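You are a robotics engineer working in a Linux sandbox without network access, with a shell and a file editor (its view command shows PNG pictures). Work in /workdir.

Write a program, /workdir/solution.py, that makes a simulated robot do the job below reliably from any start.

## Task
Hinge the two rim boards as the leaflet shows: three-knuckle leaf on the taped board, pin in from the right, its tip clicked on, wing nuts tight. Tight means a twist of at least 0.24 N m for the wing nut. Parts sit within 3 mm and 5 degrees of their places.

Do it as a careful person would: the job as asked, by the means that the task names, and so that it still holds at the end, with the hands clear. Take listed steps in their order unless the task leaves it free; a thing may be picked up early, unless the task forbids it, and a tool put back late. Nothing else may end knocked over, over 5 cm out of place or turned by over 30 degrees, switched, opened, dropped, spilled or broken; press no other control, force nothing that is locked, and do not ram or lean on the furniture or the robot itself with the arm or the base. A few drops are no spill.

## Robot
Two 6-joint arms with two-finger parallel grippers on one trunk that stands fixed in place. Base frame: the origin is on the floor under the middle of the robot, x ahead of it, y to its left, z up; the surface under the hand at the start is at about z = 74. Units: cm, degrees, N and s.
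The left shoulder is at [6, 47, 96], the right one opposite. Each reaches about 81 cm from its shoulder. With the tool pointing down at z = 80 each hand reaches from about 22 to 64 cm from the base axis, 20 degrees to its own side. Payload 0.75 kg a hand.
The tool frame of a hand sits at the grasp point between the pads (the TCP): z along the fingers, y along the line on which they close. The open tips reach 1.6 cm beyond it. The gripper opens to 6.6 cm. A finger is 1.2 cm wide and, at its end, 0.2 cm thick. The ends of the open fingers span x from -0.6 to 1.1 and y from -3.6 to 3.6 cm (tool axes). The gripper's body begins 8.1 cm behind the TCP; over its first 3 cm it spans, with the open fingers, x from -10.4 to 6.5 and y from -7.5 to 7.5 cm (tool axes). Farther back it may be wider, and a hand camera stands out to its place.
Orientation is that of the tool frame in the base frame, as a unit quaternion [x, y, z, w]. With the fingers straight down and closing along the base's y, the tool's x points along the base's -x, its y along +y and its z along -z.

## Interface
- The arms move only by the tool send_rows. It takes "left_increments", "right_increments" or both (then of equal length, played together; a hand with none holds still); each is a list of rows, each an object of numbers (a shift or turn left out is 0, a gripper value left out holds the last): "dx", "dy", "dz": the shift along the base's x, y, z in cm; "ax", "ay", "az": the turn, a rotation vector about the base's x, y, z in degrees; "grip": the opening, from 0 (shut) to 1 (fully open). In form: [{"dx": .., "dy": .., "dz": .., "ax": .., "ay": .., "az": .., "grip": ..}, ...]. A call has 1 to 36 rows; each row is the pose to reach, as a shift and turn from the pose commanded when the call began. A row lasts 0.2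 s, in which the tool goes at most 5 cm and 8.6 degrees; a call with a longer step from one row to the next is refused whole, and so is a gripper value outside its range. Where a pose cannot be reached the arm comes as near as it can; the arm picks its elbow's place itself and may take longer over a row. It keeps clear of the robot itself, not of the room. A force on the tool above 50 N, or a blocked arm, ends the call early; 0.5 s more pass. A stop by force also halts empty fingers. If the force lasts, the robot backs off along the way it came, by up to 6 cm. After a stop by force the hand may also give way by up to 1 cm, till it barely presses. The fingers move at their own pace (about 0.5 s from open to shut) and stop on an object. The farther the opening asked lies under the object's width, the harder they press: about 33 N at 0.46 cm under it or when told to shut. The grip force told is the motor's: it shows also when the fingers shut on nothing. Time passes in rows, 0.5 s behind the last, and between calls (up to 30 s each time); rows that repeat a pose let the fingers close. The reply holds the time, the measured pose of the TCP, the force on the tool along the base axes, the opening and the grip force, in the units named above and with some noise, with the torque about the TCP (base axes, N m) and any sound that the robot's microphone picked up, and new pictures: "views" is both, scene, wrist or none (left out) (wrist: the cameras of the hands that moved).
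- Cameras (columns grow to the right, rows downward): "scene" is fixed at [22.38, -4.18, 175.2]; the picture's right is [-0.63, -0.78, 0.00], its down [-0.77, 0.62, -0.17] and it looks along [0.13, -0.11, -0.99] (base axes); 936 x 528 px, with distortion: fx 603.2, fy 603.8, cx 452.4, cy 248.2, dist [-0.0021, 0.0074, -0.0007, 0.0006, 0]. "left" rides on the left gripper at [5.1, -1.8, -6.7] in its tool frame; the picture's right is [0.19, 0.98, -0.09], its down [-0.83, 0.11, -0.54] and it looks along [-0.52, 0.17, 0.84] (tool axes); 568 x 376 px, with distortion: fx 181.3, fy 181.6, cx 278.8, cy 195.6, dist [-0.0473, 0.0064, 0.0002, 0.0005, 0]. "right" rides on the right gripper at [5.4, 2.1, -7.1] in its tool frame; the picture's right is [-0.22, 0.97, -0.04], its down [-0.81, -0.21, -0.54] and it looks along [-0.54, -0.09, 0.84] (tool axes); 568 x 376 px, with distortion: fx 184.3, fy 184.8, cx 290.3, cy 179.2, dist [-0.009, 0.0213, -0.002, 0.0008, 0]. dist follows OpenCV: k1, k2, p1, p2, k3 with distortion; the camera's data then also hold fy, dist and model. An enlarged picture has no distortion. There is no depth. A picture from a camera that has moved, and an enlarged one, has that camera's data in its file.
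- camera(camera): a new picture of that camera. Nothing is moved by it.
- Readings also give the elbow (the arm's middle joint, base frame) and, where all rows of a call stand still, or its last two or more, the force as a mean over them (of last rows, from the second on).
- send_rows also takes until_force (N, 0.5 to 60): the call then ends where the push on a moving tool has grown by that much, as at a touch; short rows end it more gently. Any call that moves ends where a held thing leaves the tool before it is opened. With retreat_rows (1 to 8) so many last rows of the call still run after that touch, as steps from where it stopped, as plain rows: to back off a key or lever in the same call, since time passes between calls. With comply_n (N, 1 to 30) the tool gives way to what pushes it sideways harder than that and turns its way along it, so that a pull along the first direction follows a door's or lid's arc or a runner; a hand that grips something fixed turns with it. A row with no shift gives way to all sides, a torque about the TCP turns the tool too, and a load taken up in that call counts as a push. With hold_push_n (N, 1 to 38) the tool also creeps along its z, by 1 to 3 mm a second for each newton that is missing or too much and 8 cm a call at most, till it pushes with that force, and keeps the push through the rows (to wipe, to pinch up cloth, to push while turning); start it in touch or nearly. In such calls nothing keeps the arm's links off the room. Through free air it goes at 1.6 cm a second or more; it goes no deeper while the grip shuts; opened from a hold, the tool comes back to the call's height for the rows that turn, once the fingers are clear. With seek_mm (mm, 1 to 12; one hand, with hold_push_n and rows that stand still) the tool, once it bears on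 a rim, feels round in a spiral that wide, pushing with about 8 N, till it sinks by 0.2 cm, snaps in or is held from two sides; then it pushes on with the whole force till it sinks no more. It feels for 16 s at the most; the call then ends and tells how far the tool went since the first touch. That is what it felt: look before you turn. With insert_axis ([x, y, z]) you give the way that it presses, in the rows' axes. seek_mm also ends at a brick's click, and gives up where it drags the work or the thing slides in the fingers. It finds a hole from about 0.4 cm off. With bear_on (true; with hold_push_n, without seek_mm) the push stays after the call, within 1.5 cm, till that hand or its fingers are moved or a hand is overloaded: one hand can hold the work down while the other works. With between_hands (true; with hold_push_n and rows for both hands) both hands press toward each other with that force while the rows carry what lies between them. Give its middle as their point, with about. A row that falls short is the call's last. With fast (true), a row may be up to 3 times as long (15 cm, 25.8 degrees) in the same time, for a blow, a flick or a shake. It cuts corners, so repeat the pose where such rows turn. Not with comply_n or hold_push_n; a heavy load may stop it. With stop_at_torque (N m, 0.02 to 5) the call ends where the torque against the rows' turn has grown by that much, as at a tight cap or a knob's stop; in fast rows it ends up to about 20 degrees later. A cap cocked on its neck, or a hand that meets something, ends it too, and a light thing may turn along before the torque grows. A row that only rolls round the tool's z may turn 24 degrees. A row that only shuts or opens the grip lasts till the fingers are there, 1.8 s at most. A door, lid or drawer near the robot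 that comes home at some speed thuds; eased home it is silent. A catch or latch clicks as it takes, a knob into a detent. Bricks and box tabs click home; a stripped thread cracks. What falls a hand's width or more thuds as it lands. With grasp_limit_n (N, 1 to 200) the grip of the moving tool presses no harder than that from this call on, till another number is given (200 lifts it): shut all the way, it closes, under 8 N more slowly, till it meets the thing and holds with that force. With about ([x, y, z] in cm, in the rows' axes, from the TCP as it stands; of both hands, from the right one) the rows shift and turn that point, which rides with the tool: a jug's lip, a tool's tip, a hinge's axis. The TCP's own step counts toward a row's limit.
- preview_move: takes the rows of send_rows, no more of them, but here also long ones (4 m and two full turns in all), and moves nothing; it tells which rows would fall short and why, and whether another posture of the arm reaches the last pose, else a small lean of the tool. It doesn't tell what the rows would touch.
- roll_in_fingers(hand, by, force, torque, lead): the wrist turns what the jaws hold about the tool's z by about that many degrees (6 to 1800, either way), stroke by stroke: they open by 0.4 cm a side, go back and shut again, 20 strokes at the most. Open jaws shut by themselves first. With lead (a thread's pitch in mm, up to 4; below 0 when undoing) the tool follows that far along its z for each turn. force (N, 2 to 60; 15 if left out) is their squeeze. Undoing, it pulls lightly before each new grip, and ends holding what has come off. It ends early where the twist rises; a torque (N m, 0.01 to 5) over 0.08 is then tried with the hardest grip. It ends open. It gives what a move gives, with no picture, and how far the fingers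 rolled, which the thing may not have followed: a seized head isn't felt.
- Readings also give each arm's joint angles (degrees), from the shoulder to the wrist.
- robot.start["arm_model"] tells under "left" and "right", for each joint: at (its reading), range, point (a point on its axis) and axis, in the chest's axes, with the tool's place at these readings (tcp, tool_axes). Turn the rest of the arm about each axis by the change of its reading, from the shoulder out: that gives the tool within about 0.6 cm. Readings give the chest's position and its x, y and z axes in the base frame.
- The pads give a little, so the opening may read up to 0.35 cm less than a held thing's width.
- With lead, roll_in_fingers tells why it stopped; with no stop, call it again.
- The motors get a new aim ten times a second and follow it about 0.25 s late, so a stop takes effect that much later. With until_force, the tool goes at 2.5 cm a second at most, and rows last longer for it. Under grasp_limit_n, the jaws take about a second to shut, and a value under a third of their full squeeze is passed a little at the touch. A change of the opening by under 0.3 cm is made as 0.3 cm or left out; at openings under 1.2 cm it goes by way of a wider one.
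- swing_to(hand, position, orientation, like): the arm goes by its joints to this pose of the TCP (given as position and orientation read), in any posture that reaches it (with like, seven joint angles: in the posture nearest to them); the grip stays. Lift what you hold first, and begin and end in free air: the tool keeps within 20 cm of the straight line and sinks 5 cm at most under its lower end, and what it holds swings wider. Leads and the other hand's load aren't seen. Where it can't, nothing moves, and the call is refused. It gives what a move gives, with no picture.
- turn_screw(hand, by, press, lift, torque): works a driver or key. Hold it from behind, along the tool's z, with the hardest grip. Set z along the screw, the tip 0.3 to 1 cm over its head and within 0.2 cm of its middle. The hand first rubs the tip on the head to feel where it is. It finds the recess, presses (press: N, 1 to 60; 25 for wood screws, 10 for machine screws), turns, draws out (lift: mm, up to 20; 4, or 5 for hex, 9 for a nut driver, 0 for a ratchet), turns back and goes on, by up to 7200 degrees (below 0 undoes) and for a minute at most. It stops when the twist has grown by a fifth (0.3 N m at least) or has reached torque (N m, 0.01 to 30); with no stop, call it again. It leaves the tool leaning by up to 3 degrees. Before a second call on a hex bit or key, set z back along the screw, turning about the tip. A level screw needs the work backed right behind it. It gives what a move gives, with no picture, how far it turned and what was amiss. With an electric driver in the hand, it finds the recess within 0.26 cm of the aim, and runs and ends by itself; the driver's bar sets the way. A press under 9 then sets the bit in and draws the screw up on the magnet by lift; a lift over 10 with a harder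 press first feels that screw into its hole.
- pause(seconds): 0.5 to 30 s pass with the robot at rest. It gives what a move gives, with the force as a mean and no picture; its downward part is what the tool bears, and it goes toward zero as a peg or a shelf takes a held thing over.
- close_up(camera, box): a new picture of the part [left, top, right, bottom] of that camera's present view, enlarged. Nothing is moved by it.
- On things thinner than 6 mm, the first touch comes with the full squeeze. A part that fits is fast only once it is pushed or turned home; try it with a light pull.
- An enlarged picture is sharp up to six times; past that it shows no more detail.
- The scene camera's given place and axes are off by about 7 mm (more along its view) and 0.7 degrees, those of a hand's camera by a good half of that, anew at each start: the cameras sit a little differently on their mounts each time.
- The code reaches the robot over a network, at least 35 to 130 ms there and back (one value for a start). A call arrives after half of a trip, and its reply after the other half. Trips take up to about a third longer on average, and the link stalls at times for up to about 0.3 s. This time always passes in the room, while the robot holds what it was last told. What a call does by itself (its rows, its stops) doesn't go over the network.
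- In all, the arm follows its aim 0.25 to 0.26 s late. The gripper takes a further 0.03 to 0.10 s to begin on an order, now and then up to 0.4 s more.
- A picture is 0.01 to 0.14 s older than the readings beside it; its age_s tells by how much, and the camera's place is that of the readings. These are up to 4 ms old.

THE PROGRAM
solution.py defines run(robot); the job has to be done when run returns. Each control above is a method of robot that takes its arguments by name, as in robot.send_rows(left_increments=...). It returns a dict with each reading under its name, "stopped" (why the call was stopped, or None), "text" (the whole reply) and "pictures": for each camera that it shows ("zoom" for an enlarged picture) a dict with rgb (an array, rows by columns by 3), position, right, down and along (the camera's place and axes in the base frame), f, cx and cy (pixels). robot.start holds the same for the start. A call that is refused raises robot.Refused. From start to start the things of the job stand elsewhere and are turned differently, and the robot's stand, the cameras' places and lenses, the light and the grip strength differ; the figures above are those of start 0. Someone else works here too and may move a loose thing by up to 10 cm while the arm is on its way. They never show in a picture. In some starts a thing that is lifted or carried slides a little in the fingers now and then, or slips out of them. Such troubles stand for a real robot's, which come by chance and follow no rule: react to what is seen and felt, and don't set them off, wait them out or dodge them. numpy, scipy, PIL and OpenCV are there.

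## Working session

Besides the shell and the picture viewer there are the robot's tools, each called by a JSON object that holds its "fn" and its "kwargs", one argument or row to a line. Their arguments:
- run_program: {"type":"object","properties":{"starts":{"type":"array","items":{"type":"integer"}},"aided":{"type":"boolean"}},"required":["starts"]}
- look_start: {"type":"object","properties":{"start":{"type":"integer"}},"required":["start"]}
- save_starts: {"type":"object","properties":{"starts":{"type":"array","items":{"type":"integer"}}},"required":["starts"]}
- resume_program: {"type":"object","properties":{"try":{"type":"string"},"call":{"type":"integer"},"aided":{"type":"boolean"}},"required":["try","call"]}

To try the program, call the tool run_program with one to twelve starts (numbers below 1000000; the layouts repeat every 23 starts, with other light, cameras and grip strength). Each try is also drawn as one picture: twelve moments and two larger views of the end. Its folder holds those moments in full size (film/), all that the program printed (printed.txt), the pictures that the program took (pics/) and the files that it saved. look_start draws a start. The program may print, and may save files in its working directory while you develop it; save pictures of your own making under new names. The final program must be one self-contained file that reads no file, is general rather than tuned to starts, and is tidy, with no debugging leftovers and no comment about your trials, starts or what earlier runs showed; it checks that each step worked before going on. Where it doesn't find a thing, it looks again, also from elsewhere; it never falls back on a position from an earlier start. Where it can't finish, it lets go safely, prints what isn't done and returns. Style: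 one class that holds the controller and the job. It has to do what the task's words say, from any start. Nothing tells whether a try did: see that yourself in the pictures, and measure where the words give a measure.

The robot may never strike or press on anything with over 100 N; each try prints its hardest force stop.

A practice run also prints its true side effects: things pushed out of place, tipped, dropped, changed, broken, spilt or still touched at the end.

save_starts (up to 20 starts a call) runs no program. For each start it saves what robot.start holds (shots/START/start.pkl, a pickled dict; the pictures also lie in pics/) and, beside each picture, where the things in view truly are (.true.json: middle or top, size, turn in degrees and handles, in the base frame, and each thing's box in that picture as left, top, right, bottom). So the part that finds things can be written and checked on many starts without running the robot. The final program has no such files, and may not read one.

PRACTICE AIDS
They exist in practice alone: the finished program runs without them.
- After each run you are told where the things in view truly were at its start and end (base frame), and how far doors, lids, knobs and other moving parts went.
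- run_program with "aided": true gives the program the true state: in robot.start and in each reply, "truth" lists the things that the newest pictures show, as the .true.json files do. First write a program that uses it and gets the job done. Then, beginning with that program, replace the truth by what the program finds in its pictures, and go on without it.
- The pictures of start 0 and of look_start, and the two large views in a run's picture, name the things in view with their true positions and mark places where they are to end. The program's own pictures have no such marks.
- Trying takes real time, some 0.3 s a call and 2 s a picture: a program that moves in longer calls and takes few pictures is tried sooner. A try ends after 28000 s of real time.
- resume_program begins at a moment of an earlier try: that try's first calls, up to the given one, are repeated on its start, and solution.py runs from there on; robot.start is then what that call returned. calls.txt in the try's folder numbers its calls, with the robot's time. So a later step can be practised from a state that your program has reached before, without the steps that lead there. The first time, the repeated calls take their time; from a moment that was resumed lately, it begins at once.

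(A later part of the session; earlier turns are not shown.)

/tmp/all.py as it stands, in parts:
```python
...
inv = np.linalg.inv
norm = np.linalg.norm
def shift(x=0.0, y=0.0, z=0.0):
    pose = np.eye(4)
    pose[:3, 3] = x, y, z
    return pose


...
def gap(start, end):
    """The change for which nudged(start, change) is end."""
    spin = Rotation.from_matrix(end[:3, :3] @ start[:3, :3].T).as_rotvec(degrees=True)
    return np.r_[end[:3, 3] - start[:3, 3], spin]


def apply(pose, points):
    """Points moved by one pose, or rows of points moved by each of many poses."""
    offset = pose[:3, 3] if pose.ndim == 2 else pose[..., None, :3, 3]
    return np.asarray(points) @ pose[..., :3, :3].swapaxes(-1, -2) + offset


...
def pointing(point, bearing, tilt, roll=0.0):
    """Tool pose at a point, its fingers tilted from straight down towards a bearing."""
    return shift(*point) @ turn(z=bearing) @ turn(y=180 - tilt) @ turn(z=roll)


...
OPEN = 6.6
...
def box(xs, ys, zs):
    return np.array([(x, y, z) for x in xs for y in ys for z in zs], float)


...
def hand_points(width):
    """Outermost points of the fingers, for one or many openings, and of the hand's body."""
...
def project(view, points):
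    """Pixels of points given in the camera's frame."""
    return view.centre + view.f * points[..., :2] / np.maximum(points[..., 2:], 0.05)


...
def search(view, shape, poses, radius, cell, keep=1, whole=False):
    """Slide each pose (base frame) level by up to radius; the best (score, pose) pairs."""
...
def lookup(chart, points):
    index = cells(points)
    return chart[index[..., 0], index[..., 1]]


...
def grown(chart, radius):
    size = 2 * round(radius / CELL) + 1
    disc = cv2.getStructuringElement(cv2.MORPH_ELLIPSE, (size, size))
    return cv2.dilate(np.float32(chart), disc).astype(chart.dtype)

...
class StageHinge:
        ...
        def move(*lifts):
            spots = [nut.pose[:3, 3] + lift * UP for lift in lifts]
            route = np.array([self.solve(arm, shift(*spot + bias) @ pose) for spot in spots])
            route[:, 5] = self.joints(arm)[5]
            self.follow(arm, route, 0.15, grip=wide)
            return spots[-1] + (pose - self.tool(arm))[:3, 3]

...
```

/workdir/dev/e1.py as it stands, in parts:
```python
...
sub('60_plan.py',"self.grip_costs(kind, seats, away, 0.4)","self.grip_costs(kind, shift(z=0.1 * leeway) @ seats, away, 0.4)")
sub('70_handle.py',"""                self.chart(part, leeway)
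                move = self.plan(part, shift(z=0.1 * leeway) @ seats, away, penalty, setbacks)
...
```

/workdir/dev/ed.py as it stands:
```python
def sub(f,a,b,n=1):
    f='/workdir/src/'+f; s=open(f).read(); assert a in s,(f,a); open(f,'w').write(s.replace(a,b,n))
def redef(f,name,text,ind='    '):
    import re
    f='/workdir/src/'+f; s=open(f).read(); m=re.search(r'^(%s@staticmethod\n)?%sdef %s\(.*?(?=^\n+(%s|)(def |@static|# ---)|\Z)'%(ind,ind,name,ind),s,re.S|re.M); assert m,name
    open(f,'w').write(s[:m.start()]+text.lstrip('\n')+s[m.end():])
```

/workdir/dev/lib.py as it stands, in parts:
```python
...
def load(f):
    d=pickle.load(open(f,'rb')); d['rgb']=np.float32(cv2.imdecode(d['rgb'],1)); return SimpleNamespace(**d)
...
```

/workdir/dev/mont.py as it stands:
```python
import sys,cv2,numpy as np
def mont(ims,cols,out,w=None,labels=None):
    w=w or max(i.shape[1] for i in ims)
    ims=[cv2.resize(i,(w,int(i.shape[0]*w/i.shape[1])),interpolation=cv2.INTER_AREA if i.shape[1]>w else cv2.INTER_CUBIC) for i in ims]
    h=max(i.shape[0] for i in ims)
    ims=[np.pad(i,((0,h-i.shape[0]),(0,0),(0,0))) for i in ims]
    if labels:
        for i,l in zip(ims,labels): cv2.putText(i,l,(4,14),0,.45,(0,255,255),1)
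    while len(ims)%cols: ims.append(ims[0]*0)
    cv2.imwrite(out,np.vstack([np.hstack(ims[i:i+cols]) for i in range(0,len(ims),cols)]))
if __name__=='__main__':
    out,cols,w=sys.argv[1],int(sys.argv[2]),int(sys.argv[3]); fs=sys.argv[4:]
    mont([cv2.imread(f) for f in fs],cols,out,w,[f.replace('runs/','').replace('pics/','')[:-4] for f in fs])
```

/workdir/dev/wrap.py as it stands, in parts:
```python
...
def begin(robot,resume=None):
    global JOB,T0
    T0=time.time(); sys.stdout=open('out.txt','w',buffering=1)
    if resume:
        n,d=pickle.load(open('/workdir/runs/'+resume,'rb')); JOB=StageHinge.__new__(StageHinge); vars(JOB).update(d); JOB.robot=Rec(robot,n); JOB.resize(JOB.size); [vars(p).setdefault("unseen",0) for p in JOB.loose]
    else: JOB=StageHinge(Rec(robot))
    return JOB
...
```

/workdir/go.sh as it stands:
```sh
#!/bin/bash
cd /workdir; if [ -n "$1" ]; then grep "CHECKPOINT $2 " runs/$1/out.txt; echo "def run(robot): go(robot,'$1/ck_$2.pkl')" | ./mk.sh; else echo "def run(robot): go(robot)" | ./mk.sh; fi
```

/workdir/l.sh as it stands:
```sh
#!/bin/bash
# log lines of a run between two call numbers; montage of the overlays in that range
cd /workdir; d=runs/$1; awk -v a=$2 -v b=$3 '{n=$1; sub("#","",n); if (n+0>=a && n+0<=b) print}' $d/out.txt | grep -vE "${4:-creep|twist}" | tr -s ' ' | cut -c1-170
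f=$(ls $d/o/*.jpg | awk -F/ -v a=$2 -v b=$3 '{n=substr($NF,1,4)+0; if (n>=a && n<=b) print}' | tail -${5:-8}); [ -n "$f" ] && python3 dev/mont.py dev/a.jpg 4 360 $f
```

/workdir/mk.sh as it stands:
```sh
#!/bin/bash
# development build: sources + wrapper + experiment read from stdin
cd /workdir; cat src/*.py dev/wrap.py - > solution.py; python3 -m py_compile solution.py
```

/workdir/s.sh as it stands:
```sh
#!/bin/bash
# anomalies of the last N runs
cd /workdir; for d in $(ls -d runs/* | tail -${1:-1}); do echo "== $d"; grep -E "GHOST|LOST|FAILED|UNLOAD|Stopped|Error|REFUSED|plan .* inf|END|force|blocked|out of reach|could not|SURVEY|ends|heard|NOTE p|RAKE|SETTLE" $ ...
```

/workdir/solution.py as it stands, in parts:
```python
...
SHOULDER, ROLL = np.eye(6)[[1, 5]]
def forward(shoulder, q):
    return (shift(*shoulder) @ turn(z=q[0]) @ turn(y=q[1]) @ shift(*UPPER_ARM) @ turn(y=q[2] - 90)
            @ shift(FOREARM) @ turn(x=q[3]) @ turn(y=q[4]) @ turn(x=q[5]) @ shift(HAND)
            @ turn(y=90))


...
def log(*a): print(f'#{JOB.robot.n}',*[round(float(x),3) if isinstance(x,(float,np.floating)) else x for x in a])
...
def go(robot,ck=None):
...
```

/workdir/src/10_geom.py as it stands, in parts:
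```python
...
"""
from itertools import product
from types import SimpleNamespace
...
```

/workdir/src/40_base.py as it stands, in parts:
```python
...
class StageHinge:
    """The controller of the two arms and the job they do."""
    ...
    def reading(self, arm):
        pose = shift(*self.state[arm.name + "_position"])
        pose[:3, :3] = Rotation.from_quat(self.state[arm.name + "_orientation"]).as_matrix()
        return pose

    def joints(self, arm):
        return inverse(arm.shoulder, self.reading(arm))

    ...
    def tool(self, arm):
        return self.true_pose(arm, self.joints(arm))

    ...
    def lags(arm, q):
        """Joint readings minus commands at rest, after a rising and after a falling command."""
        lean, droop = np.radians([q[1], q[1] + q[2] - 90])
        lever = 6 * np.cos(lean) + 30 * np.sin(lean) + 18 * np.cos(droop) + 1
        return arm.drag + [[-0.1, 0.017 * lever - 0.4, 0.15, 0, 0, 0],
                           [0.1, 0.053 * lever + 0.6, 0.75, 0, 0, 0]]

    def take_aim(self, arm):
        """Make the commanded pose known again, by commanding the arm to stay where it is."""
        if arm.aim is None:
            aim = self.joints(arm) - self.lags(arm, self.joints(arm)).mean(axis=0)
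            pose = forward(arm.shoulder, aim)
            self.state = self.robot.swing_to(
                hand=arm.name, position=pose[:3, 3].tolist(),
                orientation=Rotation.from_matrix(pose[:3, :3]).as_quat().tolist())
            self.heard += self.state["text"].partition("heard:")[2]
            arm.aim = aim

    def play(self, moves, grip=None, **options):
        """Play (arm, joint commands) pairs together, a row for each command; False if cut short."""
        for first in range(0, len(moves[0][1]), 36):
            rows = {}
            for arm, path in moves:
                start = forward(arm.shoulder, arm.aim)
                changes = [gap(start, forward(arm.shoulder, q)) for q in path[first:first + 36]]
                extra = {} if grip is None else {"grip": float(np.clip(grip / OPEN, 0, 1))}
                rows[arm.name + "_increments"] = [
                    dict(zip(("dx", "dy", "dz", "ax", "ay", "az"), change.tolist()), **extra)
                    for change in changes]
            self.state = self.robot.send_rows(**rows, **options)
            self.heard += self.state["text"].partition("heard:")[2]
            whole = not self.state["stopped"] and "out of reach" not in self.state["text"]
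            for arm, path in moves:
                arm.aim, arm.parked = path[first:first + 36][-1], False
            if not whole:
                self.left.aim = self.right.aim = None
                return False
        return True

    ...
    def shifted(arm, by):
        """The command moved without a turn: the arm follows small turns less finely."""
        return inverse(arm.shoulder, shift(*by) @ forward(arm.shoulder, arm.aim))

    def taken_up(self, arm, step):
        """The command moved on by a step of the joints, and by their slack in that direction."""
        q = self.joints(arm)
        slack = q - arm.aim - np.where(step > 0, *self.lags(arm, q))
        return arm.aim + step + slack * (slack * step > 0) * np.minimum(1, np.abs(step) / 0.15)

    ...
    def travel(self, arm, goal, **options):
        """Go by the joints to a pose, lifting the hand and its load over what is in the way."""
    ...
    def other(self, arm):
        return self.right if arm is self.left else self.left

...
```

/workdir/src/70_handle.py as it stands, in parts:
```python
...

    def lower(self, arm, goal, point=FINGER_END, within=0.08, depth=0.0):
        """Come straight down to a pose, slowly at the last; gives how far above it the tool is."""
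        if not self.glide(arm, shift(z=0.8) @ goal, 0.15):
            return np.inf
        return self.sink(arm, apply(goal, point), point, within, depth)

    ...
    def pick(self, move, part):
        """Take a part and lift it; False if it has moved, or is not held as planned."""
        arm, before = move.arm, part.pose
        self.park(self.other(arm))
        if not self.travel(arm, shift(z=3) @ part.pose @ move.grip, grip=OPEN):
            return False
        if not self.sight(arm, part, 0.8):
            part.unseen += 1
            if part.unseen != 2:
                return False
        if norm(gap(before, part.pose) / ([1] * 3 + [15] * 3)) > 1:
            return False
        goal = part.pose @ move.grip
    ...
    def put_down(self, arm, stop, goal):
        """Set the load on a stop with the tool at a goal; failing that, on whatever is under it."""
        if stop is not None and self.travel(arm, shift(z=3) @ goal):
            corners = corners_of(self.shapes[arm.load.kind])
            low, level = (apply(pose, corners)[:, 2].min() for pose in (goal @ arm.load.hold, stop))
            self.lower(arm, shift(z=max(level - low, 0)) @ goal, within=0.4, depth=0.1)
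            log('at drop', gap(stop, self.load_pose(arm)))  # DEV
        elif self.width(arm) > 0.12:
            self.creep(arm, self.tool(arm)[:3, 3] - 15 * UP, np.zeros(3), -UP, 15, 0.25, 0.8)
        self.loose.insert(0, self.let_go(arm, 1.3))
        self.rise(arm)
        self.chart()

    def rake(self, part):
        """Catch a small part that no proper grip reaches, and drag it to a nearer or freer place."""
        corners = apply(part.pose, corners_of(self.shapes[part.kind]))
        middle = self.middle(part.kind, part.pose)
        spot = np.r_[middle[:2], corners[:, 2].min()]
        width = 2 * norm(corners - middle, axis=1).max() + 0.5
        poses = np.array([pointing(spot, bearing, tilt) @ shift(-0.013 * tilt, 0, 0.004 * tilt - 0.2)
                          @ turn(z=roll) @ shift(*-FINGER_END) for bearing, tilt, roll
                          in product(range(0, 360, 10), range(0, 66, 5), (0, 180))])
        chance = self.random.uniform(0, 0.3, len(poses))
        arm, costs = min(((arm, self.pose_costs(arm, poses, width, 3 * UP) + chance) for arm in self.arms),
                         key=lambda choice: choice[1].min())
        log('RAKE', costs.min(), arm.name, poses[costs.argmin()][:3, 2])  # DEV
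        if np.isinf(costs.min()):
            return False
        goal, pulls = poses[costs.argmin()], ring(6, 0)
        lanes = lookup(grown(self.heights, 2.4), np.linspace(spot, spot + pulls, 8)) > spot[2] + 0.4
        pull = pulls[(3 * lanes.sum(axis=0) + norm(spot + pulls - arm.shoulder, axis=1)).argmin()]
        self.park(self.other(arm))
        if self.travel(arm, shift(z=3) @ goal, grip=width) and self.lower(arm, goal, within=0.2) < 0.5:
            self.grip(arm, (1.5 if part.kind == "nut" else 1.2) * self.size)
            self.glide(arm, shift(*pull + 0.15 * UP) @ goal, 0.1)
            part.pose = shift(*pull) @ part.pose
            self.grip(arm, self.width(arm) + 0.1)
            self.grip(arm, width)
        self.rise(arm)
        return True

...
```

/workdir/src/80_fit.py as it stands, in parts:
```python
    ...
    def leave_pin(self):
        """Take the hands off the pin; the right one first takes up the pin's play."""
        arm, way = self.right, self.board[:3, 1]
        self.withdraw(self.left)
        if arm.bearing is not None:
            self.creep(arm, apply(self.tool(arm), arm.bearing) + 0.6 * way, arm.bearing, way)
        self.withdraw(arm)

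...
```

View /workdir/dev/a.jpg

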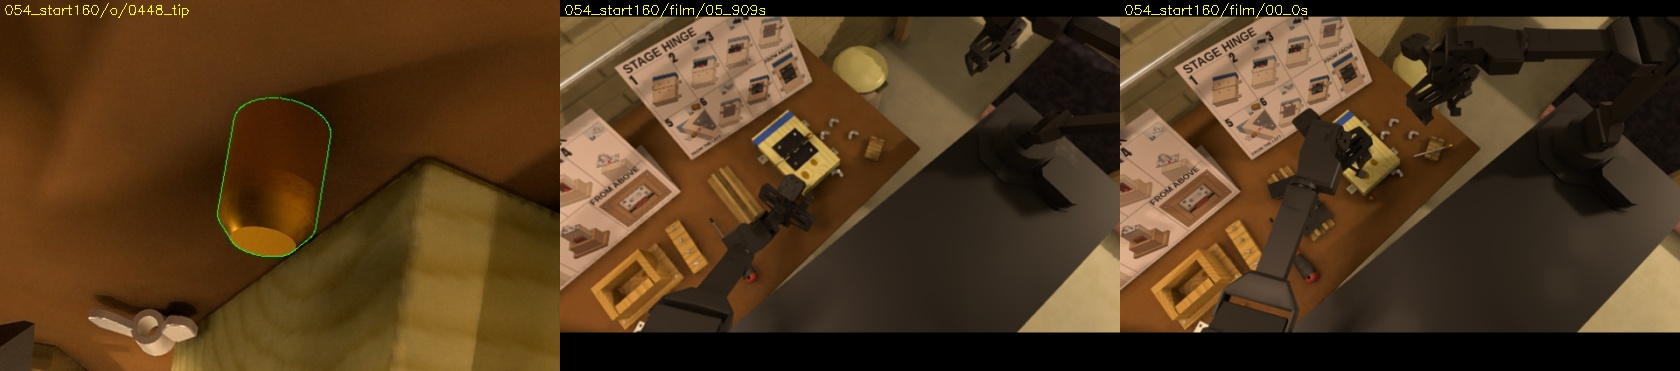

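```bash
cd /workdir; ./mk.sh <<'E'
import re
def run(robot):
    j=begin(robot); a=j.left; S=j.reading(a)
    def rows(P): return [dict(zip(("dx","dy","dz","ax","ay","az"),gap(S,p).tolist())) for p in P]
    for roll in (0,45,90,135,-90,170):
        out=[]
        for h in (84,82,80,77,75,73,71,68,65):
            P=[pointing((38,15,92),0,0,roll/2),pointing((38,15,92),0,0,roll)]+[pointing((x,15,h),0,0,roll) for x in np.arange(35,18.4,-0.5)]
            t=robot.preview_move(left_increments=rows(P))['text']
            m=re.search(r'rows? (\d+)',t); out.append((35-0.5*(int(m.group(1))-3) if 'body' in t else 'r') if m else None)
        print(roll,out); 
    print(t[:400])
E
```

```text
(no output)
```

{"fn": "run_program", "kwargs": {
  "starts": [160],
  "aided": true
}}

```text
start 160: the program ran to its end; ended at 5 s after 54 calls; force stops 0; side effects: none; picture: runs/055_start160/film.png
truly, at the start (base frame, cm): three-knuckle stage hinge leaf middle [37.2, 18.5, 76.3], turned 91.0 degrees; two-knuckle stage hinge leaf middle [48.9, 19.6, 76.3], turned 73.0 degrees; ball-head pin middle [31.7, -19.8, 75.2], turned 158.0 degrees; pin tip middle [31.8, 2.9, 74.6], turned 147.0 degrees; wing nut middle [33.1, -7.7, 74.4], turned -141.0 degrees; wing nut middle [39.6, -19.0, 74.4], turned -98.0 degrees; wing nut middle [44.9, -12.4, 74.4], turned -87.0 degrees; wing nut middle [46.4, -17.1, 74.4], turned -97.0 degrees; leaf rest middle [43.6, 18.7, 74.6], turned -89.0 degrees; pin rest middle [31.9, -20.7, 74.7], turned -59.0 degrees; cross screwdriver middle [34.4, 27.8, 75.4], turned 0.0 degrees; cross-head screw middle [36.5, 36.5, 75.8], turned -91.0 degrees; cross-head screw middle [40.3, 36.5, 75.8], turned -91.0 degrees; cross-head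 screw middle [44.1, 36.5, 75.8], turned -91.0 degrees; screw block middle [42.2, 36.5, 74.8], turned -91.0 degrees; cross-head screw middle [47.9, 36.4, 75.8], turned -91.0 degrees
truly, at the end (base frame, cm): three-knuckle stage hinge leaf middle [37.2, 18.5, 76.3], turned 91.0 degrees; two-knuckle stage hinge leaf middle [48.9, 19.6, 76.3], turned 73.0 degrees; ball-head pin middle [31.7, -19.8, 75.2], turned 158.0 degrees; pin tip middle [31.8, 2.9, 74.6], turned 147.0 degrees; wing nut middle [33.1, -7.7, 74.4], turned -141.0 degrees; wing nut middle [39.6, -19.0, 74.4], turned -98.0 degrees; wing nut middle [44.9, -12.4, 74.4], turned -87.0 degrees; wing nut middle [46.4, -17.1, 74.4], turned -97.0 degrees; leaf rest middle [43.6, 18.7, 74.6], turned -89.0 degrees; pin rest middle [31.9, -20.7, 74.7], turned -59.0 degrees; cross screwdriver middle [34.4, 27.8, 75.4], turned 0.0 degrees; cross-head screw middle [36.5, 36.5, 75.8], turned -91.0 degrees; cross-head screw middle [40.3, 36.5, 75.8], turned -91.0 degrees; cross-head screw middle [44.1, 36.5, 75.8], turned -91.0 degrees; screw block middle [42.2, 36.5, 74.8], turned -91.0 degrees; cross-head screw middle [47.9, 36.4, 75.8], turned -91.0 degrees
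```

```bash
cd /workdir; cat $(ls -d runs/* | tail -1)/out.txt
```

```text
0 [None, 18.5, 19.0, 20.0, 23.0, 24.0, 24.0, 24.0, 20.5]
45 [20.0, 21.0, 22.0, 23.5, 23.5, 23.5, 23.5, 23.5, 20.0]
90 [20.5, 21.5, 22.5, 23.0, 24.5, 24.5, 24.5, 24.5, 20.0]
135 [20.0, 21.0, 22.0, 23.0, 23.5, 23.5, 26.0, 26.5, 26.5]
-90 [20.5, 21.5, 22.5, 23.0, 25.0, 25.0, 25.0, 25.0, 20.5]
170 [None, 19.0, 19.5, 21.0, 21.0, 21.0, 28.0, 28.5, 28.5]
left hand would fall short: row 16, 17, 18, 19, 20, 21, 22, 23, 24, 25, 26, 27, 28, 29, 30, 31, 32, 33, 34, 35, 36 (row 16: the arm would meet the robot's body; short by 0.5 cm and 0.0 degrees; no clear posture reaches the last pose from here)
```

```bash
cd /workdir; grep -n "^def load" -A6 dev/lib.py | cut -c1-200; cat > /tmp/t.py <<'E'
import sys; sys.path.insert(0,'/workdir/dev')
from lib import *
ims=[]
c=[]
for f in sorted(glob.glob('/workdir/runs/054_start160/v/*.pkl')):
    d=pickle.load(open(f,'rb')); p=apply(inv(d['pose']),np.array([[21,10,82.]]))[0]
    if p[2]>0:
        u=d['centre']+d['f']*p[:2]/p[2]; s=2*np.array([284,188]) if d['cam']!='scene' else np.array([936,528])
        if (u>30).all() and (u<s-30).all(): c.append((d['n'],d['cam'],d['pose'][:3,3].round()))
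print(c[:14])
for n in [c[0][0]]+[k[0] for k in c if k[1]!='scene'][:3]:
    v=load('054_start160',n); im=np.clip(v.rgb[:,:,::-1]*2,0,255).astype('u1').copy()
    for x,col in ((17.3,(0,255,0)),(22.5,(0,0,255))):
        P=apply(inv(v.pose),box([x],np.arange(-30,30,1),[83.]))
        for u in project(v,P[P[:,2]>1]): cv2.circle(im,tuple(int(a) for a in np.clip(u,-999,1999)),2,col,-1)
    cv2.imwrite(f'/tmp/i{len(ims)}.jpg',im); ims.append(f'/tmp/i{len(ims)}.jpg')
import os; os.system('python3 dev/mont.py dev/a.jpg 3 520 '+' '.join(ims[:3]))
E
python3 /tmp/t.py
```

```text
44:def load(f):
45-    d=pickle.load(open(f,'rb')); d['rgb']=np.float32(cv2.imdecode(d['rgb'],1)); return SimpleNamespace(**d)
46-def truth(start):
47-    T={};N={'three':'leaf3','two-k':'leaf2','ball-':'pin','pin t':'tip','wing ':'nut'}
48-    for l in open('/workdir/dev/all.txt').read().split('-- ')[1+start%23].split('\n')[1:]:
49-        l=l.strip()
50-        if l[:5] in N: T.setdefault(N[l[:5]],[]).append(np.array(l.split('|')[0].split()[-3:],float))
[(5, 'scene', array([ 11.,  14., 168.])), (73, 'scene', array([ 10.,  14., 169.])), (74, 'scene', array([ 10.,  14., 169.])), (80, 'left', array([46., 23., 98.])), (84, 'left', array([30., -4., 98.])), (87, 'left', array([45.,  9., 98.])), (115, 'left', array([48., 20., 85.])), (121, 'scene', array([ 10.,  14., 169.])), (122, 'scene', array([ 10.,  14., 169.])), (132, 'left', array([30., -2., 98.])), (135, 'left', array([47.,  6., 98.])), (1177, 'scene', array([ 10.,  14., 169.])), (1178, 'scene', array([ 10.,  14., 169.])), (1189, 'left', array([30., -1., 98.]))]Traceback (most recent call last):
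  File "/tmp/t.py", line 12, in <module>
    v=load('054_start160',n); im=np.clip(v.rgb[:,:,::-1]*2,0,255).astype('u1').copy()
TypeError: load() takes 1 positional argument but 2 were given
```

```bash
cd /workdir; sed -i "s#load('054_start160',n)#load(f'/workdir/runs/054_start160/v/{n:04d}.pkl')#; s/^print(c.*//" /tmp/t.py; python3 /tmp/t.py && echo ok
```

```text
ok
```

View /workdir/dev/a.jpg

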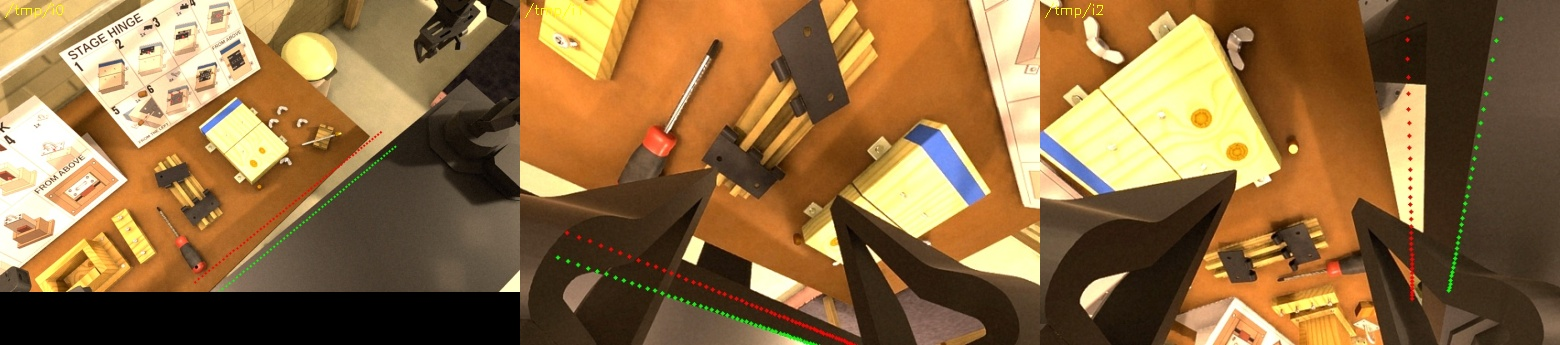

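```bash
cd /workdir; cat > /tmp/e.py <<'E'
import sys; sys.path.insert(0,'/workdir/dev')
from ed import *
sub('70_handle.py','''    def lower(self''','''    def hover(self, goal):
        """The pose over a goal at which the wide open fingers are clear of what stands round it."""
        fingers = apply(goal, hand_points(OPEN)[0])
        deepest = (lookup(grown(self.heights, 1), fingers) - fingers[:, 2]).max()
        return shift(z=np.clip(deepest + 1, 3, 6)) @ goal

    def lower(self''')
sub('70_handle.py','self.travel(arm, shift(z=3) @ part.pose @ move.grip, grip=OPEN)','self.travel(arm, self.hover(part.pose @ move.grip), grip=OPEN)')
sub('70_handle.py','stop is not None and self.travel(arm, shift(z=3) @ goal)','stop is not None and self.travel(arm, self.hover(goal))')
sub('70_handle.py','if self.travel(arm, shift(z=3) @ goal, grip=width)','if self.travel(arm, self.hover(goal), grip=width)')
E
python3 /tmp/e.py; ./l.sh 054_start157 752 760 xxx 1 | cut -c1-130; echo; ./l.sh 054_start167 458 465 xxx 1 | cut -c1-130;  ./l.sh 054_start167 667 676 xxx 1 | cut -c1-130; echo; ./l.sh 054_start159 368 378 xxx 1| cut -c1-130; grep -E "^ *(757|758)[^0-9]" runs/054_start157/calls.txt | cut -c1-200
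```

```text
#752 fork right 30
#754 locate nut [-0.03 -0.04 -0.02 -0.68 0.3 0.5 ] 0.962
#757 stroke 0 True -97 222 [ 0.12 0.12 -0.03] 0.702 0
 #758 ['stopped in row 2 (right hand): the force on the tool passed its limit at 70 N (the readings are from after the stop); the 

#458 sight tip 0.984 [ 0.06 0.04 0.03 -3.36 -2.92 -1.33] h 0.814 [-0.9 -0.38 -0.2 ] 1.0
#460 sight tip 0.989 [ 0.02 -0.04 0.07 -1.1 -0.85 -0.23] h 0.834 [-0.97 -0.12 -0.22] 1.0
#460 plan tip 16.048 left 1.52 39.133 (array([34.35, -6.95, 75.58]), 90, 25)
#462 sight tip 0.972 [-0.06 0.07 0.09 2.36 1.96 0.49] h 0.859 [-0.98 -0.03 -0.17] 1.0
 #464 ['stopped in row 8 (left hand): the force on the tool passed its limit at 50 N (the readings are from after the stop); the c
#464 NOTE pick blocked
 #667 ['heard: snap']
#667 squeeze [17. 26.] [ 0.11 -0.47 0.14] [-0.1 0.13 -0.01] [-7. 19. -2.] [ -5. -35. 17.]
#671 creep 0.6 [ 0. -0. 0.] 0.0
#672 creep 0.598 [ 0.01 -0.01 -0.01] 0.146
#673 creep 0.599 [ 0.01 -0.01 -0.02] 0.296
#674 creep 0.591 [ 0.01 -0.01 -0.01] 0.432
 #675 ['stopped in row 1 (right hand): the force on the tool passed its limit at 50 N (the readings are from after the stop); the 

#370 creep sink 3.048 [-0.18 0.36] 0.0 [-0.1 -2.05 0.05]
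#371 creep sink 3.048 [-0.18 0.36] 0.3 [-0.1 -2.37 0.06]
#372 creep sink 3.049 [-0.18 0.37] 0.6 [-0.13 -2.72 0.13]
#373 creep sink 3.039 [-0.18 0.4 ] 0.882 [-0.13 -3.05 0.17]
#374 creep sink 3.06 [-0.18 0.4 ] 1.182 [-0.16 -3.45 0.29]
 #375 ['stopped in row 1 (left hand): the force on the tool passed its limit at 53 N (the readings are from after the stop); the c
757 1284.5 s send_rows
758 1285.4 s send_rows
```

```bash
cd /workdir; cat > /tmp/t.py <<'E'
import numpy as np,glob
np.set_printoptions(precision=1,suppress=True,linewidth=200)
L=np.loadtxt('/workdir/runs/054_start157/lags.txt'); L=L[(L[:,0]>=753)&(L[:,0]<=772)]
for l in L: print(int(l[0]),l[8:14].round(),(l[8:14]-l[2:8]),l[14:17])
E
python3 /tmp/t.py;  ./l.sh 054_start157 759 790 xxx 1 | cut -c1-100 | head -12
```

```text
753 [43. 56. 49. -3. 44. -0.] [-0.1  0.5  0.4  0.2  0.2  0. ] [-10.6  -9.1   1.7]
755 [ 43.  56.  49.  -4.  44. -96.] [-0.1  0.7  0.2 -0.2 -0.   0.5] [1.4 2.1 3.4]
756 [ 43.  58.  51.  -3.  41. -96.] [ 0.1  0.1  0.6 -0.2  0.   0.1] [1.8 2.3 3.2]
757 [ 43.  57.  52.  -3.  42. 157.] [-0.2 -0.4  1.1 -0.1  1.2 -1.1] [-19.9 -19.1  19.2]
760 [ 44.  58.  50.  -3.  44. 157.] [0.3 4.4 1.2 0.3 0.5 0.3] [  0.2   1.4 -15.6]
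762 [ 43.  57.  49.  -4.  44. -89.] [ 0.1  3.1  0.2 -0.1  0.5  0.3] [-1.3 -0.5 -4.4]
763 [ 43.  58.  50.  -3.  42. -89.] [-0.1  0.   0.6 -0.   0.1 -0.3] [1.4 0.7 3.4]
766 [ 43.  58.  50.  -3.  41. 158.] [-0.3  1.2  0.2 -0.1 -0.2 -0.4] [9.6 6.2 2.6]
767 [ 44.  58.  50.  -3.  41. 126.] [-0.2  1.1  0.   0.  -0.3  0.4] [3.7 2.2 4.8]
768 [ 43.  57.  48.  -4.  44. 126.] [ 0.1  3.4  0.4 -0.1  0.2  0. ] [ 0.   0.8 -6.3]
769 [ 43.  57.  48.  -4.  44. -57.] [ 0.   3.   0.4  0.  -0.   0.5] [14.2 13.9 -4.2]
770 [ 43.  58.  49.  -3.  42. -58.] [-0.2 -0.4 -0.3 -0.2  0.6 -0.2] [-4.  -6.3  8.5]
771 [ 43.  57.  49.  -4.  44. -57.] [ 0.   2.9  0.9 -0.3 -0.3  0.1] [ 7.9  6.9 -5.6]
#761 locate nut [ 0.02 0.13 0.08 -0.62 0.49 33.21] 0.948
 #764 ['stopped in row 3 (right hand): the held thing left the tool; the commanded pose is now the m
#766 stroke 1 True -89 215 [ 0.06 0.06 -0.03] 0.641 0
#772 locate nut [ 0.04 -0.09 -0. -0.85 0.15 81.01] 0.96
#775 stroke 3 True -131 257 [-0.21 -0.16 -0.35] 0.581 0
 #780 ['stopped in row 4 (right hand): the held thing left the tool; the commanded pose is now the m
#782 stroke 4 True -62 188 [0.14 0.03 0.39] 0.51 0
#785 locate nut [-0.05 0.08 0.09 -0.52 0.5 5.27] 0.944
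 #788 ['stopped in row 16 (right hand): the held thing left the tool; the commanded pose is now the 
#790 stroke 5 True -60 186 [ 0.08 -0.05 0.13] 0.458 0
```

```bash
cd /workdir; for d in runs/04[3-9]* runs/05*; do awk -v d=$d '/passed its limit/{match($0,/at [0-9]+ N/); print substr(d,6), $1, substr($0,RSTART+3,RLENGTH-5), last} /^#/&&!/NOTE/{last=$2" "($3=="sink"?"sink":"")}' $d/out.txt; done | awk '{k=$4" "$5; n[k]++; v[k]=v[k]" "$3} END{for(k in n) print k,n[k],v[k]}' | cut -c1-250; grep -h "hardest" runs/054*/printed.txt | head -3; python3 - <<'E'
import numpy as np,glob,re
F=[]
for d in glob.glob('/workdir/runs/054*')+glob.glob('/workdir/runs/049*'):
    L=np.loadtxt(d+'/lags.txt'); ns=[int(m) for m in re.findall(r'#(\d+) stroke',open(d+'/out.txt').read())]
    for n in ns:
        a=L[L[:,0]==n]; b=L[L[:,0]==n+1]
        if len(a): F.append((np.linalg.norm(a[0,14:17]),a[0,16],np.linalg.norm(b[0,14:17]) if len(b) else -1))
F=np.array(F); print(len(F),np.percentile(F,[50,90,99,100],axis=0).round())
E
```

```text
locate  1  50
squeeze  11  51 50 50 50 50 50 50 50 50 50 50
sight  14  50 53 52 61 59 69 53 63 68 64 60 54 50 50
UNLOAD  6  52 50 50 50 50 50
creep  6  50 50 50 50 50 50
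load  6  50 50 50 50 50 50
creep sink 2  52 53
stroke  1  70
at  8  54 50 62 60 59 62 62 61
EXQ  1  50
725 [[ 7.  2.  6.]
 [15.  4. 15.]
 [20. 10. 19.]
 [34. 19. 21.]]
```

```bash
cd /workdir; cat > /tmp/e.py <<'E'
import sys; sys.path.insert(0,'/workdir/dev')
from ed import *
redef('40_base.py','take_aim','''
    def take_aim(self, arm):
        """Make the commanded pose known again, by commanding the arm to stay where it is."""
        if arm.aim is None:
            arm.aim = self.joints(arm) - self.lags(arm, self.joints(arm)).mean(axis=0)
            pose = forward(arm.shoulder, arm.aim)
            with suppress(self.robot.Refused):  # close to the other arm, the estimate has to do
                self.note(self.robot.swing_to(
                    hand=arm.name, position=pose[:3, 3].tolist(),
                    orientation=Rotation.from_matrix(pose[:3, :3]).as_quat().tolist()))

    def note(self, reply):
        self.state = reply
        self.heard += reply["text"].partition("heard:")[2]
''')
sub('40_base.py','''            self.state = self.robot.send_rows(**rows, **options)
            self.heard += self.state["text"].partition("heard:")[2]
''','''            self.note(self.robot.send_rows(**rows, **options))
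''')
sub('10_geom.py','from itertools','from contextlib import suppress\nfrom itertools')
sub('80_fit.py','+ 0.6 * way, arm.bearing, way)','+ 0.6 * way, arm.bearing, way, give=0.4)')
E
python3 /tmp/e.py; ./go.sh 054_start174 s2; sed -i 's/^def run(robot): go(robot,\(.*\))$/def run(robot):\n    _a=StageHinge.agenda; StageHinge.agenda=lambda s:_a(s)[:4]; go(robot,\1)/' solution.py; tail -2 solution.py
```

```text
#214 CHECKPOINT s2 t 452.2 real 816
def run(robot):
    _a=StageHinge.agenda; StageHinge.agenda=lambda s:_a(s)[:4]; go(robot,'054_start174/ck_s2.pkl')
```

{"fn": "resume_program", "kwargs": {
  "try": "054_start174",
  "call": 214
}}

```text
start 174: the program ran to its end; ended at 712 s after 223 calls; force stops 0; side effects: none; picture: runs/056_start174/film.png
truly, at the start (base frame, cm): three-knuckle stage hinge leaf middle [42.5, 23.4, 75.6], turned 150.0 degrees; two-knuckle stage hinge leaf middle [53.1, 22.2, 75.6], turned 126.0 degrees; ball-head pin middle [28.6, -0.1, 74.5], turned -6.0 degrees; pin tip middle [34.2, 15.4, 73.8], turned -32.0 degrees; wing nut middle [31.8, -10.9, 73.7], turned -165.0 degrees; wing nut middle [32.1, -17.5, 73.7], turned 22.0 degrees; wing nut middle [58.4, -10.2, 73.7], turned 66.0 degrees; wing nut middle [40.7, -22.3, 73.7], turned 104.0 degrees; pin rest middle [28.6, -0.3, 74.0], turned -96.0 degrees; leaf rest middle [47.9, 22.3, 74.0], turned -96.0 degrees; cross screwdriver middle [49.2, 32.2, 74.6], turned -8.0 degrees; cross-head screw middle [46.3, 41.0, 75.0], turned -89.0 degrees; cross-head screw middle [49.7, 41.0, 75.0], turned -89.0 degrees; screw block middle [51.4, 41.1, 74.1], turned -89.0 degrees; cross-head screw middle [53.1, 41.1, 75.0], turned -89.0 degrees; cross-head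 screw middle [56.4, 41.1, 75.0], turned -89.0 degrees
truly, at the end (base frame, cm): three-knuckle stage hinge leaf middle [49.8, -0.2, 77.4], turned -99.0 degrees; two-knuckle stage hinge leaf middle [45.7, 0.3, 77.4], turned -98.0 degrees; ball-head pin middle [47.8, -0.2, 77.4], turned 171.0 degrees; pin tip middle [48.5, 5.3, 77.4], turned 162.0 degrees; wing nut middle [31.8, -10.9, 73.7], turned -165.0 degrees; wing nut middle [32.1, -17.5, 73.7], turned 22.0 degrees; wing nut middle [58.4, -10.2, 73.7], turned 66.0 degrees; wing nut middle [40.7, -22.3, 73.7], turned 104.0 degrees; cross-head screw middle [46.3, 41.0, 75.0], turned -89.0 degrees; wedge middle [45.4, 51.6, 73.9], turned -8.0 degrees; cross-head screw middle [49.7, 41.0, 75.0], turned -89.0 degrees; screw block middle [51.4, 41.1, 74.1], turned -89.0 degrees; eye hook middle [38.6, 69.3, 75.2], turned -128.0 degrees; cross screwdriver middle [49.2, 32.2, 74.6], turned -8.0 degrees; cross-head screw middle [53.1, 41.1, 75.0], turned -89.0 degrees; cross-head screw middle [56.4, 41.1, 75.0], turned -89.0 degrees
```

```bash
cd /workdir; d=$(ls -d runs/* | tail -1); ./s.sh 1 900; cat > dev/cr.py <<'E'
import sys,re,numpy as np
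# per creep: steps, worst and last sideways error
for d in sys.argv[1:]:
    cur=[];out=[]
    for l in open(d+'/out.txt'):
        m=re.match(r'#(\d+) +creep (-?[\d.]+) \[(.*)\]',l)
        if m:
            s=float(m.group(2)); a=np.linalg.norm([float(x) for x in m.group(3).split()])
            if cur and cur[-1][0]==int(m.group(1)): out.append(cur); cur=[]
            cur.append((int(m.group(1)),s,a))
        elif cur: out.append(cur); cur=[]
    print(d,' | '.join(f'#{c[0][0]} {c[0][1]:.1f}>{c[-1][1]:.2f} n{len(c)} max{max(x[2] for x in c):.2f} end{c[-1][2]:.2f}' for c in out if len(c)>3))
E
python3 dev/cr.py $d; awk '/pin check/{f=1} f&&/creep/{print; if(++n>17) exit}' $d/out.txt | tr -s ' ' | sed 's/creep //' | paste - - -
```

```text
== runs/056_start174
 #421 ['heard: snap']|#437 END 4 t 711.5 real 287|

runs/056_start174 #257 2.0>-0.06 n23 max0.20 end0.04 | #279 8.3>-0.02 n38 max0.61 end0.61 | #351 0.9>0.21 n17 max0.15 end0.12 | #371 2.3>0.67 n48 max0.49 end0.10 | #426 0.6>0.57 n7 max0.09 end0.09
#257 1.967 [-0.07 0.01 0.03] 0.0 0.29	#258 1.871 [-0.12 0.02 0.1 ] 0.0 0.369	#259 1.771 [-0.01 0. 0.13] 0.0 0.52
#260 1.787 [ 0.02 -0. 0.14] 0.03 0.585	#261 1.649 [-0.02 0. -0.04] 0.0 0.454	#262 1.473 [-0.1 0.01 -0.17] 0.0 0.369
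#263 1.38 [-0. 0. -0.03] 0.0 0.463	#264 1.364 [ 0.08 -0.01 0.08] 0.119 0.371	#265 1.25 [ 0.05 -0.01 0.06] 0.0 0.448
#266 1.184 [-0. 0. -0.04] 0.0 0.42	#267 1.051 [-0.02 0. -0.02] 0.0 0.421	#268 0.913 [-0.01 0. -0.06] 0.0 0.351
#269 0.72 [ 0.03 -0. -0.04] 0.0 0.327	#270 0.551 [ 0.05 -0.01 -0.06] 0.0 0.242	#271 0.551 [ 0.05 -0.01 -0.05] 0.03 0.149
#272 0.452 [ 0.05 -0.01 -0.05] 0.0 0.204	#273 0.367 [ 0.01 -0. -0.02] 0.0 0.271	#274 0.214 [ 0.02 -0. 0.1 ] 0.0 0.42
```

```bash
cd /workdir; ./l.sh 056_start174 371 419 xxx 1 | sed 's/creep //' | awk 'NR%2==1' | paste - - - | cut -c1-190; python3 dev/cr.py runs/054_start15[2579] runs/054_start16* | cut -c1-260
```

```text
#371 2.282 [ 0.03 -0.01 0.21] 0.0 0.292	#373 2.243 [-0.05 0.01 0.22] 0.017 0.42	#375 2.242 [-0.02 0. 0.24] 0.075 0.755
#377 2.252 [ 0.04 -0.01 0.26] 0.133 1.113	#379 2.24 [ 0.02 -0. 0.19] 0.304 1.193	#381 1.972 [ 0.1 -0.01 -0.01] 0.0 1.271
#383 1.633 [ 0.01 -0. -0.26] 0.0 0.871	#385 1.475 [-0.13 0.02 -0.45] 0.0 0.535	#387 1.348 [-0.14 0.02 -0.47] 0.0 0.429
#389 1.255 [-0.22 0.03 -0.42] 0.0 0.482	#391 1.134 [ 0.13 -0.02 0. ] 0.0 0.53	#393 1.131 [ 0.13 -0.02 0.04] 0.173 0.158
#395 1.07 [ 0.03 -0. 0.04] 0.111 0.195	#397 0.939 [-0.04 0.01 0.03] 0.15 0.174	#399 0.873 [-0.08 0.01 0.04] 0.197 0.243
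#401 0.813 [-0.07 0.01 0.04] 0.138 0.469	#403 0.799 [-0.07 0.01 0.04] 0.29 0.5	#405 0.79 [-0.08 0.01 0.04] 0.33 0.601
#407 0.729 [-0.08 0.01 0.03] 0.389 0.685	#409 0.719 [-0.08 0.01 0.03] 0.429 0.833	#411 0.694 [-0.09 0.01 0.03] 0.56 0.812
#413 0.685 [-0.09 0.01 0.03] 0.6 0.979	#415 0.672 [-0.09 0.01 0.03] 0.756 0.946	#417 0.672 [-0.09 0.01 0.03] 0.816 1.104
#418 tip short 0.673	#419 squeeze [2. 2.] [-0.01 -0.02 -0.02] [ 0.12 -0.02 0.04] [ 4. 11. 7.] [ -2. -11. 3.]	
runs/054_start152 #126 0.8>0.03 n5 max0.11 end0.09 | #206 2.0>0.04 n30 max0.43 end0.06 | #235 9.4>0.01 n32 max0.13 end0.13 | #299 1.0>0.19 n19 max0.47 end0.07 | #321 2.1>0.03 n53 max0.13 end0.10 | #382 0.6>0.59 n9 max0.10 end0.09
runs/054_start155 #169 0.5>-0.02 n6 max0.03 end0.02 | #283 1.9>-0.07 n36 max0.57 end0.42 | #318 9.7>-0.01 n45 max0.46 end0.09 | #391 2.2>-0.01 n24 max0.13 end0.04 | #429 1.0>0.02 n21 max0.23 end0.04 | #457 2.0>0.13 n49 max0.25 end0.09 | #522 0.6>0.55 n11 max0.
runs/054_start157 #174 0.7>-0.10 n7 max0.04 end0.02 | #223 0.2>0.03 n5 max0.11 end0.11 | #268 1.9>-0.01 n28 max0.41 end0.02 | #295 9.3>0.19 n35 max0.35 end0.35 | #373 0.8>0.06 n29 max0.17 end0.09 | #405 2.5>0.06 n64 max0.80 end0.08 | #476 0.6>0.58 n9 max0.11 e
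runs/054_start159 #129 0.5>0.30 n8 max0.11 end0.11 | #185 0.8>0.78 n5 max0.18 end0.18 | #202 0.5>0.02 n4 max0.04 end0.01 | #309 1.8>-0.02 n25 max0.20 end0.02 | #333 8.4>-0.07 n28 max0.13 end0.13 | #422 0.8>0.19 n27 max0.31 end0.11 | #452 2.2>0.84 n44 max0.26 e
runs/054_start160 #173 0.5>0.04 n5 max0.55 end0.44 | #230 0.7>0.03 n8 max0.23 end0.19 | #253 0.5>-0.04 n7 max0.06 end0.04 | #388 1.8>0.02 n22 max0.17 end0.06 | #409 9.1>0.00 n29 max0.07 end0.04 | #623 1.0>0.25 n23 max0.31 end0.09 | #649 2.4>0.01 n53 max0.37 en
runs/054_start163 #127 0.7>-0.00 n5 max0.04 end0.03 | #212 1.9>0.02 n23 max0.13 end0.03 | #234 9.7>0.04 n34 max0.16 end0.16 | #311 0.9>0.07 n30 max0.29 end0.09 | #344 2.2>0.37 n38 max0.13 end0.04 | #388 0.6>0.59 n9 max0.14 end0.14
runs/054_start167 #161 0.4>-0.03 n4 max0.06 end0.06 | #255 0.4>0.44 n5 max0.26 end0.25 | #271 0.5>0.16 n10 max0.21 end0.21 | #297 0.2>0.06 n9 max0.09 end0.08 | #344 2.1>-0.06 n32 max0.16 end0.09 | #375 9.3>-0.05 n36 max0.13 end0.12 | #424 1.3>0.03 n26 max0.26 
```

```bash
cd /workdir; cat > /tmp/e.py <<'E'
import sys; sys.path.insert(0,'/workdir/dev')
from ed import *
redef('40_base.py','creep','''
    def creep(self, arm, target, point, way, guided=0.0, stride=0.15, give=0.55):
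        """Ease a point of the tool along a line to a target; gives how far it falls short.

        The aim is corrected sideways after every step, except over the last stretch, on
        which the parts guide each other. The shoulder, whose slack is wide, is only held
        back for this and not reversed. The way ends early where it is blocked.
        """
        self.take_aim(arm)
        onward = self.shifted(arm, 0.1 * way) - arm.aim
        least, pressed, waited = np.inf, 0.0, 0
        while True:
            miss = target - apply(self.tool(arm), point)
            short = miss @ way
            aside = (miss - short * way) * (short > guided)
            pressed = max(0.0, pressed - 2 * max(0.0, least - short))
            least = min(least, short)
            log('  creep', short, miss - short * way, pressed, (self.joints(arm) - arm.aim)[1])  # DEV
            if short < 0.04 or pressed > give:
                return short
            patience = 8 if norm(aside) > 0.2 else 3 * (norm(aside) > 0.06)
            waited = waited + 1 if waited < patience else 0
            ahead = 0.03 if waited else min(stride, short + 0.02)
            pressed += ahead
            step = self.shifted(arm, ahead * way + 0.5 * aside.clip(-0.25, 0.25)) - arm.aim
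            back = step * SHOULDER * (step * onward < 0)
            if not self.play([(arm, [self.taken_up(arm, step - back) + back])]):
                return (target - apply(self.tool(arm), point)) @ way
''')
E
python3 /tmp/e.py; cat > part.sh <<'E'
#!/bin/bash
# resume build limited to the first N agenda steps
cd /workdir; ./go.sh $1 $2; sed -i "s/^def run(robot): go(robot,\(.*\))$/def run(robot):\n    _a=StageHinge.agenda; StageHinge.agenda=lambda s:_a(s)[:$3]; go(robot,\1)/" solution.py
E
chmod +x part.sh; ./part.sh 054_start157 s2 4
```

```text
#233 CHECKPOINT s2 t 467.8 real 787
```

{"fn": "resume_program", "kwargs": {
  "try": "054_start157",
  "call": 233
}}

```text
start 157: the program ran to its end; ended at 757 s after 240 calls; force stops 0; side effects: none; picture: runs/057_start157/film.png
truly, at the start (base frame, cm): three-knuckle stage hinge leaf middle [49.1, 18.9, 75.9], turned 57.0 degrees; two-knuckle stage hinge leaf middle [58.0, 17.2, 75.9], turned -113.0 degrees; ball-head pin middle [37.7, -5.6, 74.8], turned 6.0 degrees; pin tip middle [42.4, 12.4, 74.0], turned -8.0 degrees; wing nut middle [35.1, -17.4, 73.9], turned -48.0 degrees; wing nut middle [47.5, -13.2, 73.9], turned 81.0 degrees; wing nut middle [56.8, -19.5, 73.9], turned -81.0 degrees; wing nut middle [49.8, -22.5, 73.9], turned 131.0 degrees; pin rest middle [37.7, -5.8, 74.2], turned -84.0 degrees; leaf rest middle [53.3, 18.2, 74.2], turned -103.0 degrees; cross screwdriver middle [51.1, 36.1, 74.9], turned -39.0 degrees
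truly, at the end (base frame, cm): three-knuckle stage hinge leaf middle [55.3, 1.6, 77.9], turned -95.0 degrees; two-knuckle stage hinge leaf middle [50.8, 1.9, 77.9], turned -94.0 degrees; ball-head pin middle [53.0, 1.5, 78.0], turned 175.0 degrees; pin tip middle [53.5, 7.3, 78.0], turned -5.0 degrees; wing nut middle [35.1, -17.4, 73.9], turned -48.0 degrees; wing nut middle [47.5, -13.2, 73.9], turned 81.0 degrees; wing nut middle [56.8, -19.5, 73.9], turned -81.0 degrees; wing nut middle [49.8, -22.5, 73.9], turned 131.0 degrees; cross screwdriver middle [51.1, 36.1, 74.9], turned -39.0 degrees; wedge middle [45.3, 52.8, 74.2], turned 27.0 degrees; leaf rest middle [53.3, 18.2, 74.2], turned -103.0 degrees; cross-head screw middle [56.8, 41.6, 75.4], turned -113.0 degrees; pin rest middle [37.7, -5.8, 74.2], turned -84.0 degrees
```

```bash
cd /workdir; d=$(ls -d runs/* | tail -1); ./s.sh 1 900; python3 dev/cr.py $d; awk '/locate leaf3/{k++} k==2&&/creep/{print; if(++n>23) exit}' $d/out.txt | tr -s ' ' | sed 's/creep //' | paste - - -
```

```text
== runs/057_start157
 #459 ['heard: snap']|#473 END 4 t 756.5 real 327|

runs/057_start157 #267 1.9>-0.01 n23 max0.22 end0.06 | #289 9.3>0.11 n51 max0.88 end0.88 | #392 0.9>0.04 n18 max0.18 end0.18 | #413 2.2>0.56 n42 max0.17 end0.06 | #464 0.6>0.57 n5 max0.03 end0.03
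#413 2.199 [-0.11 0.01 0.06] 0.0 0.619	#414 2.094 [-0.05 0. 0.05] 0.0 0.695	#415 2.063 [-0.03 0. 0.05] 0.0 0.738
#416 2.088 [ 0.03 -0. 0.08] 0.03 0.794	#417 1.841 [-0.05 0. -0.13] 0.0 0.355	#418 1.821 [-0.06 0. -0.12] 0.0 0.374
#419 1.828 [-0.12 0.01 -0.05] 0.03 0.376	#420 1.762 [-0.03 0. 0.09] 0.0 0.47	#421 1.526 [-0.1 0.01 0.09] 0.0 0.699
#422 1.435 [-0.11 0.01 0.07] 0.0 0.837	#423 1.435 [-0.12 0.01 0.07] 0.03 0.936	#424 1.424 [-0.11 0.01 0.07] 0.039 1.045
#425 1.408 [-0.12 0.01 0.07] 0.156 1.07	#426 1.368 [-0.1 0.01 0.1 ] 0.105 1.161	#427 1.296 [-0.08 0.01 0.07] 0.0 1.247
#428 1.295 [-0.07 0.01 0.07] 0.029 1.316	#429 1.047 [ 0.03 -0. 0.05] 0.0 1.067	#430 1.009 [-0. 0. -0.] 0.074 0.296
#431 0.957 [ 0.04 -0. 0.03] 0.12 0.146	#432 0.931 [ 0. -0. 0.06] 0.218 0.098	#433 0.87 [-0.13 0.01 0.05] 0.245 0.342
#434 0.869 [-0.13 0.01 0.05] 0.273 0.476	#435 0.869 [-0.13 0.01 0.05] 0.303 0.593	#436 0.862 [-0.15 0.01 0.06] 0.319 0.631
```

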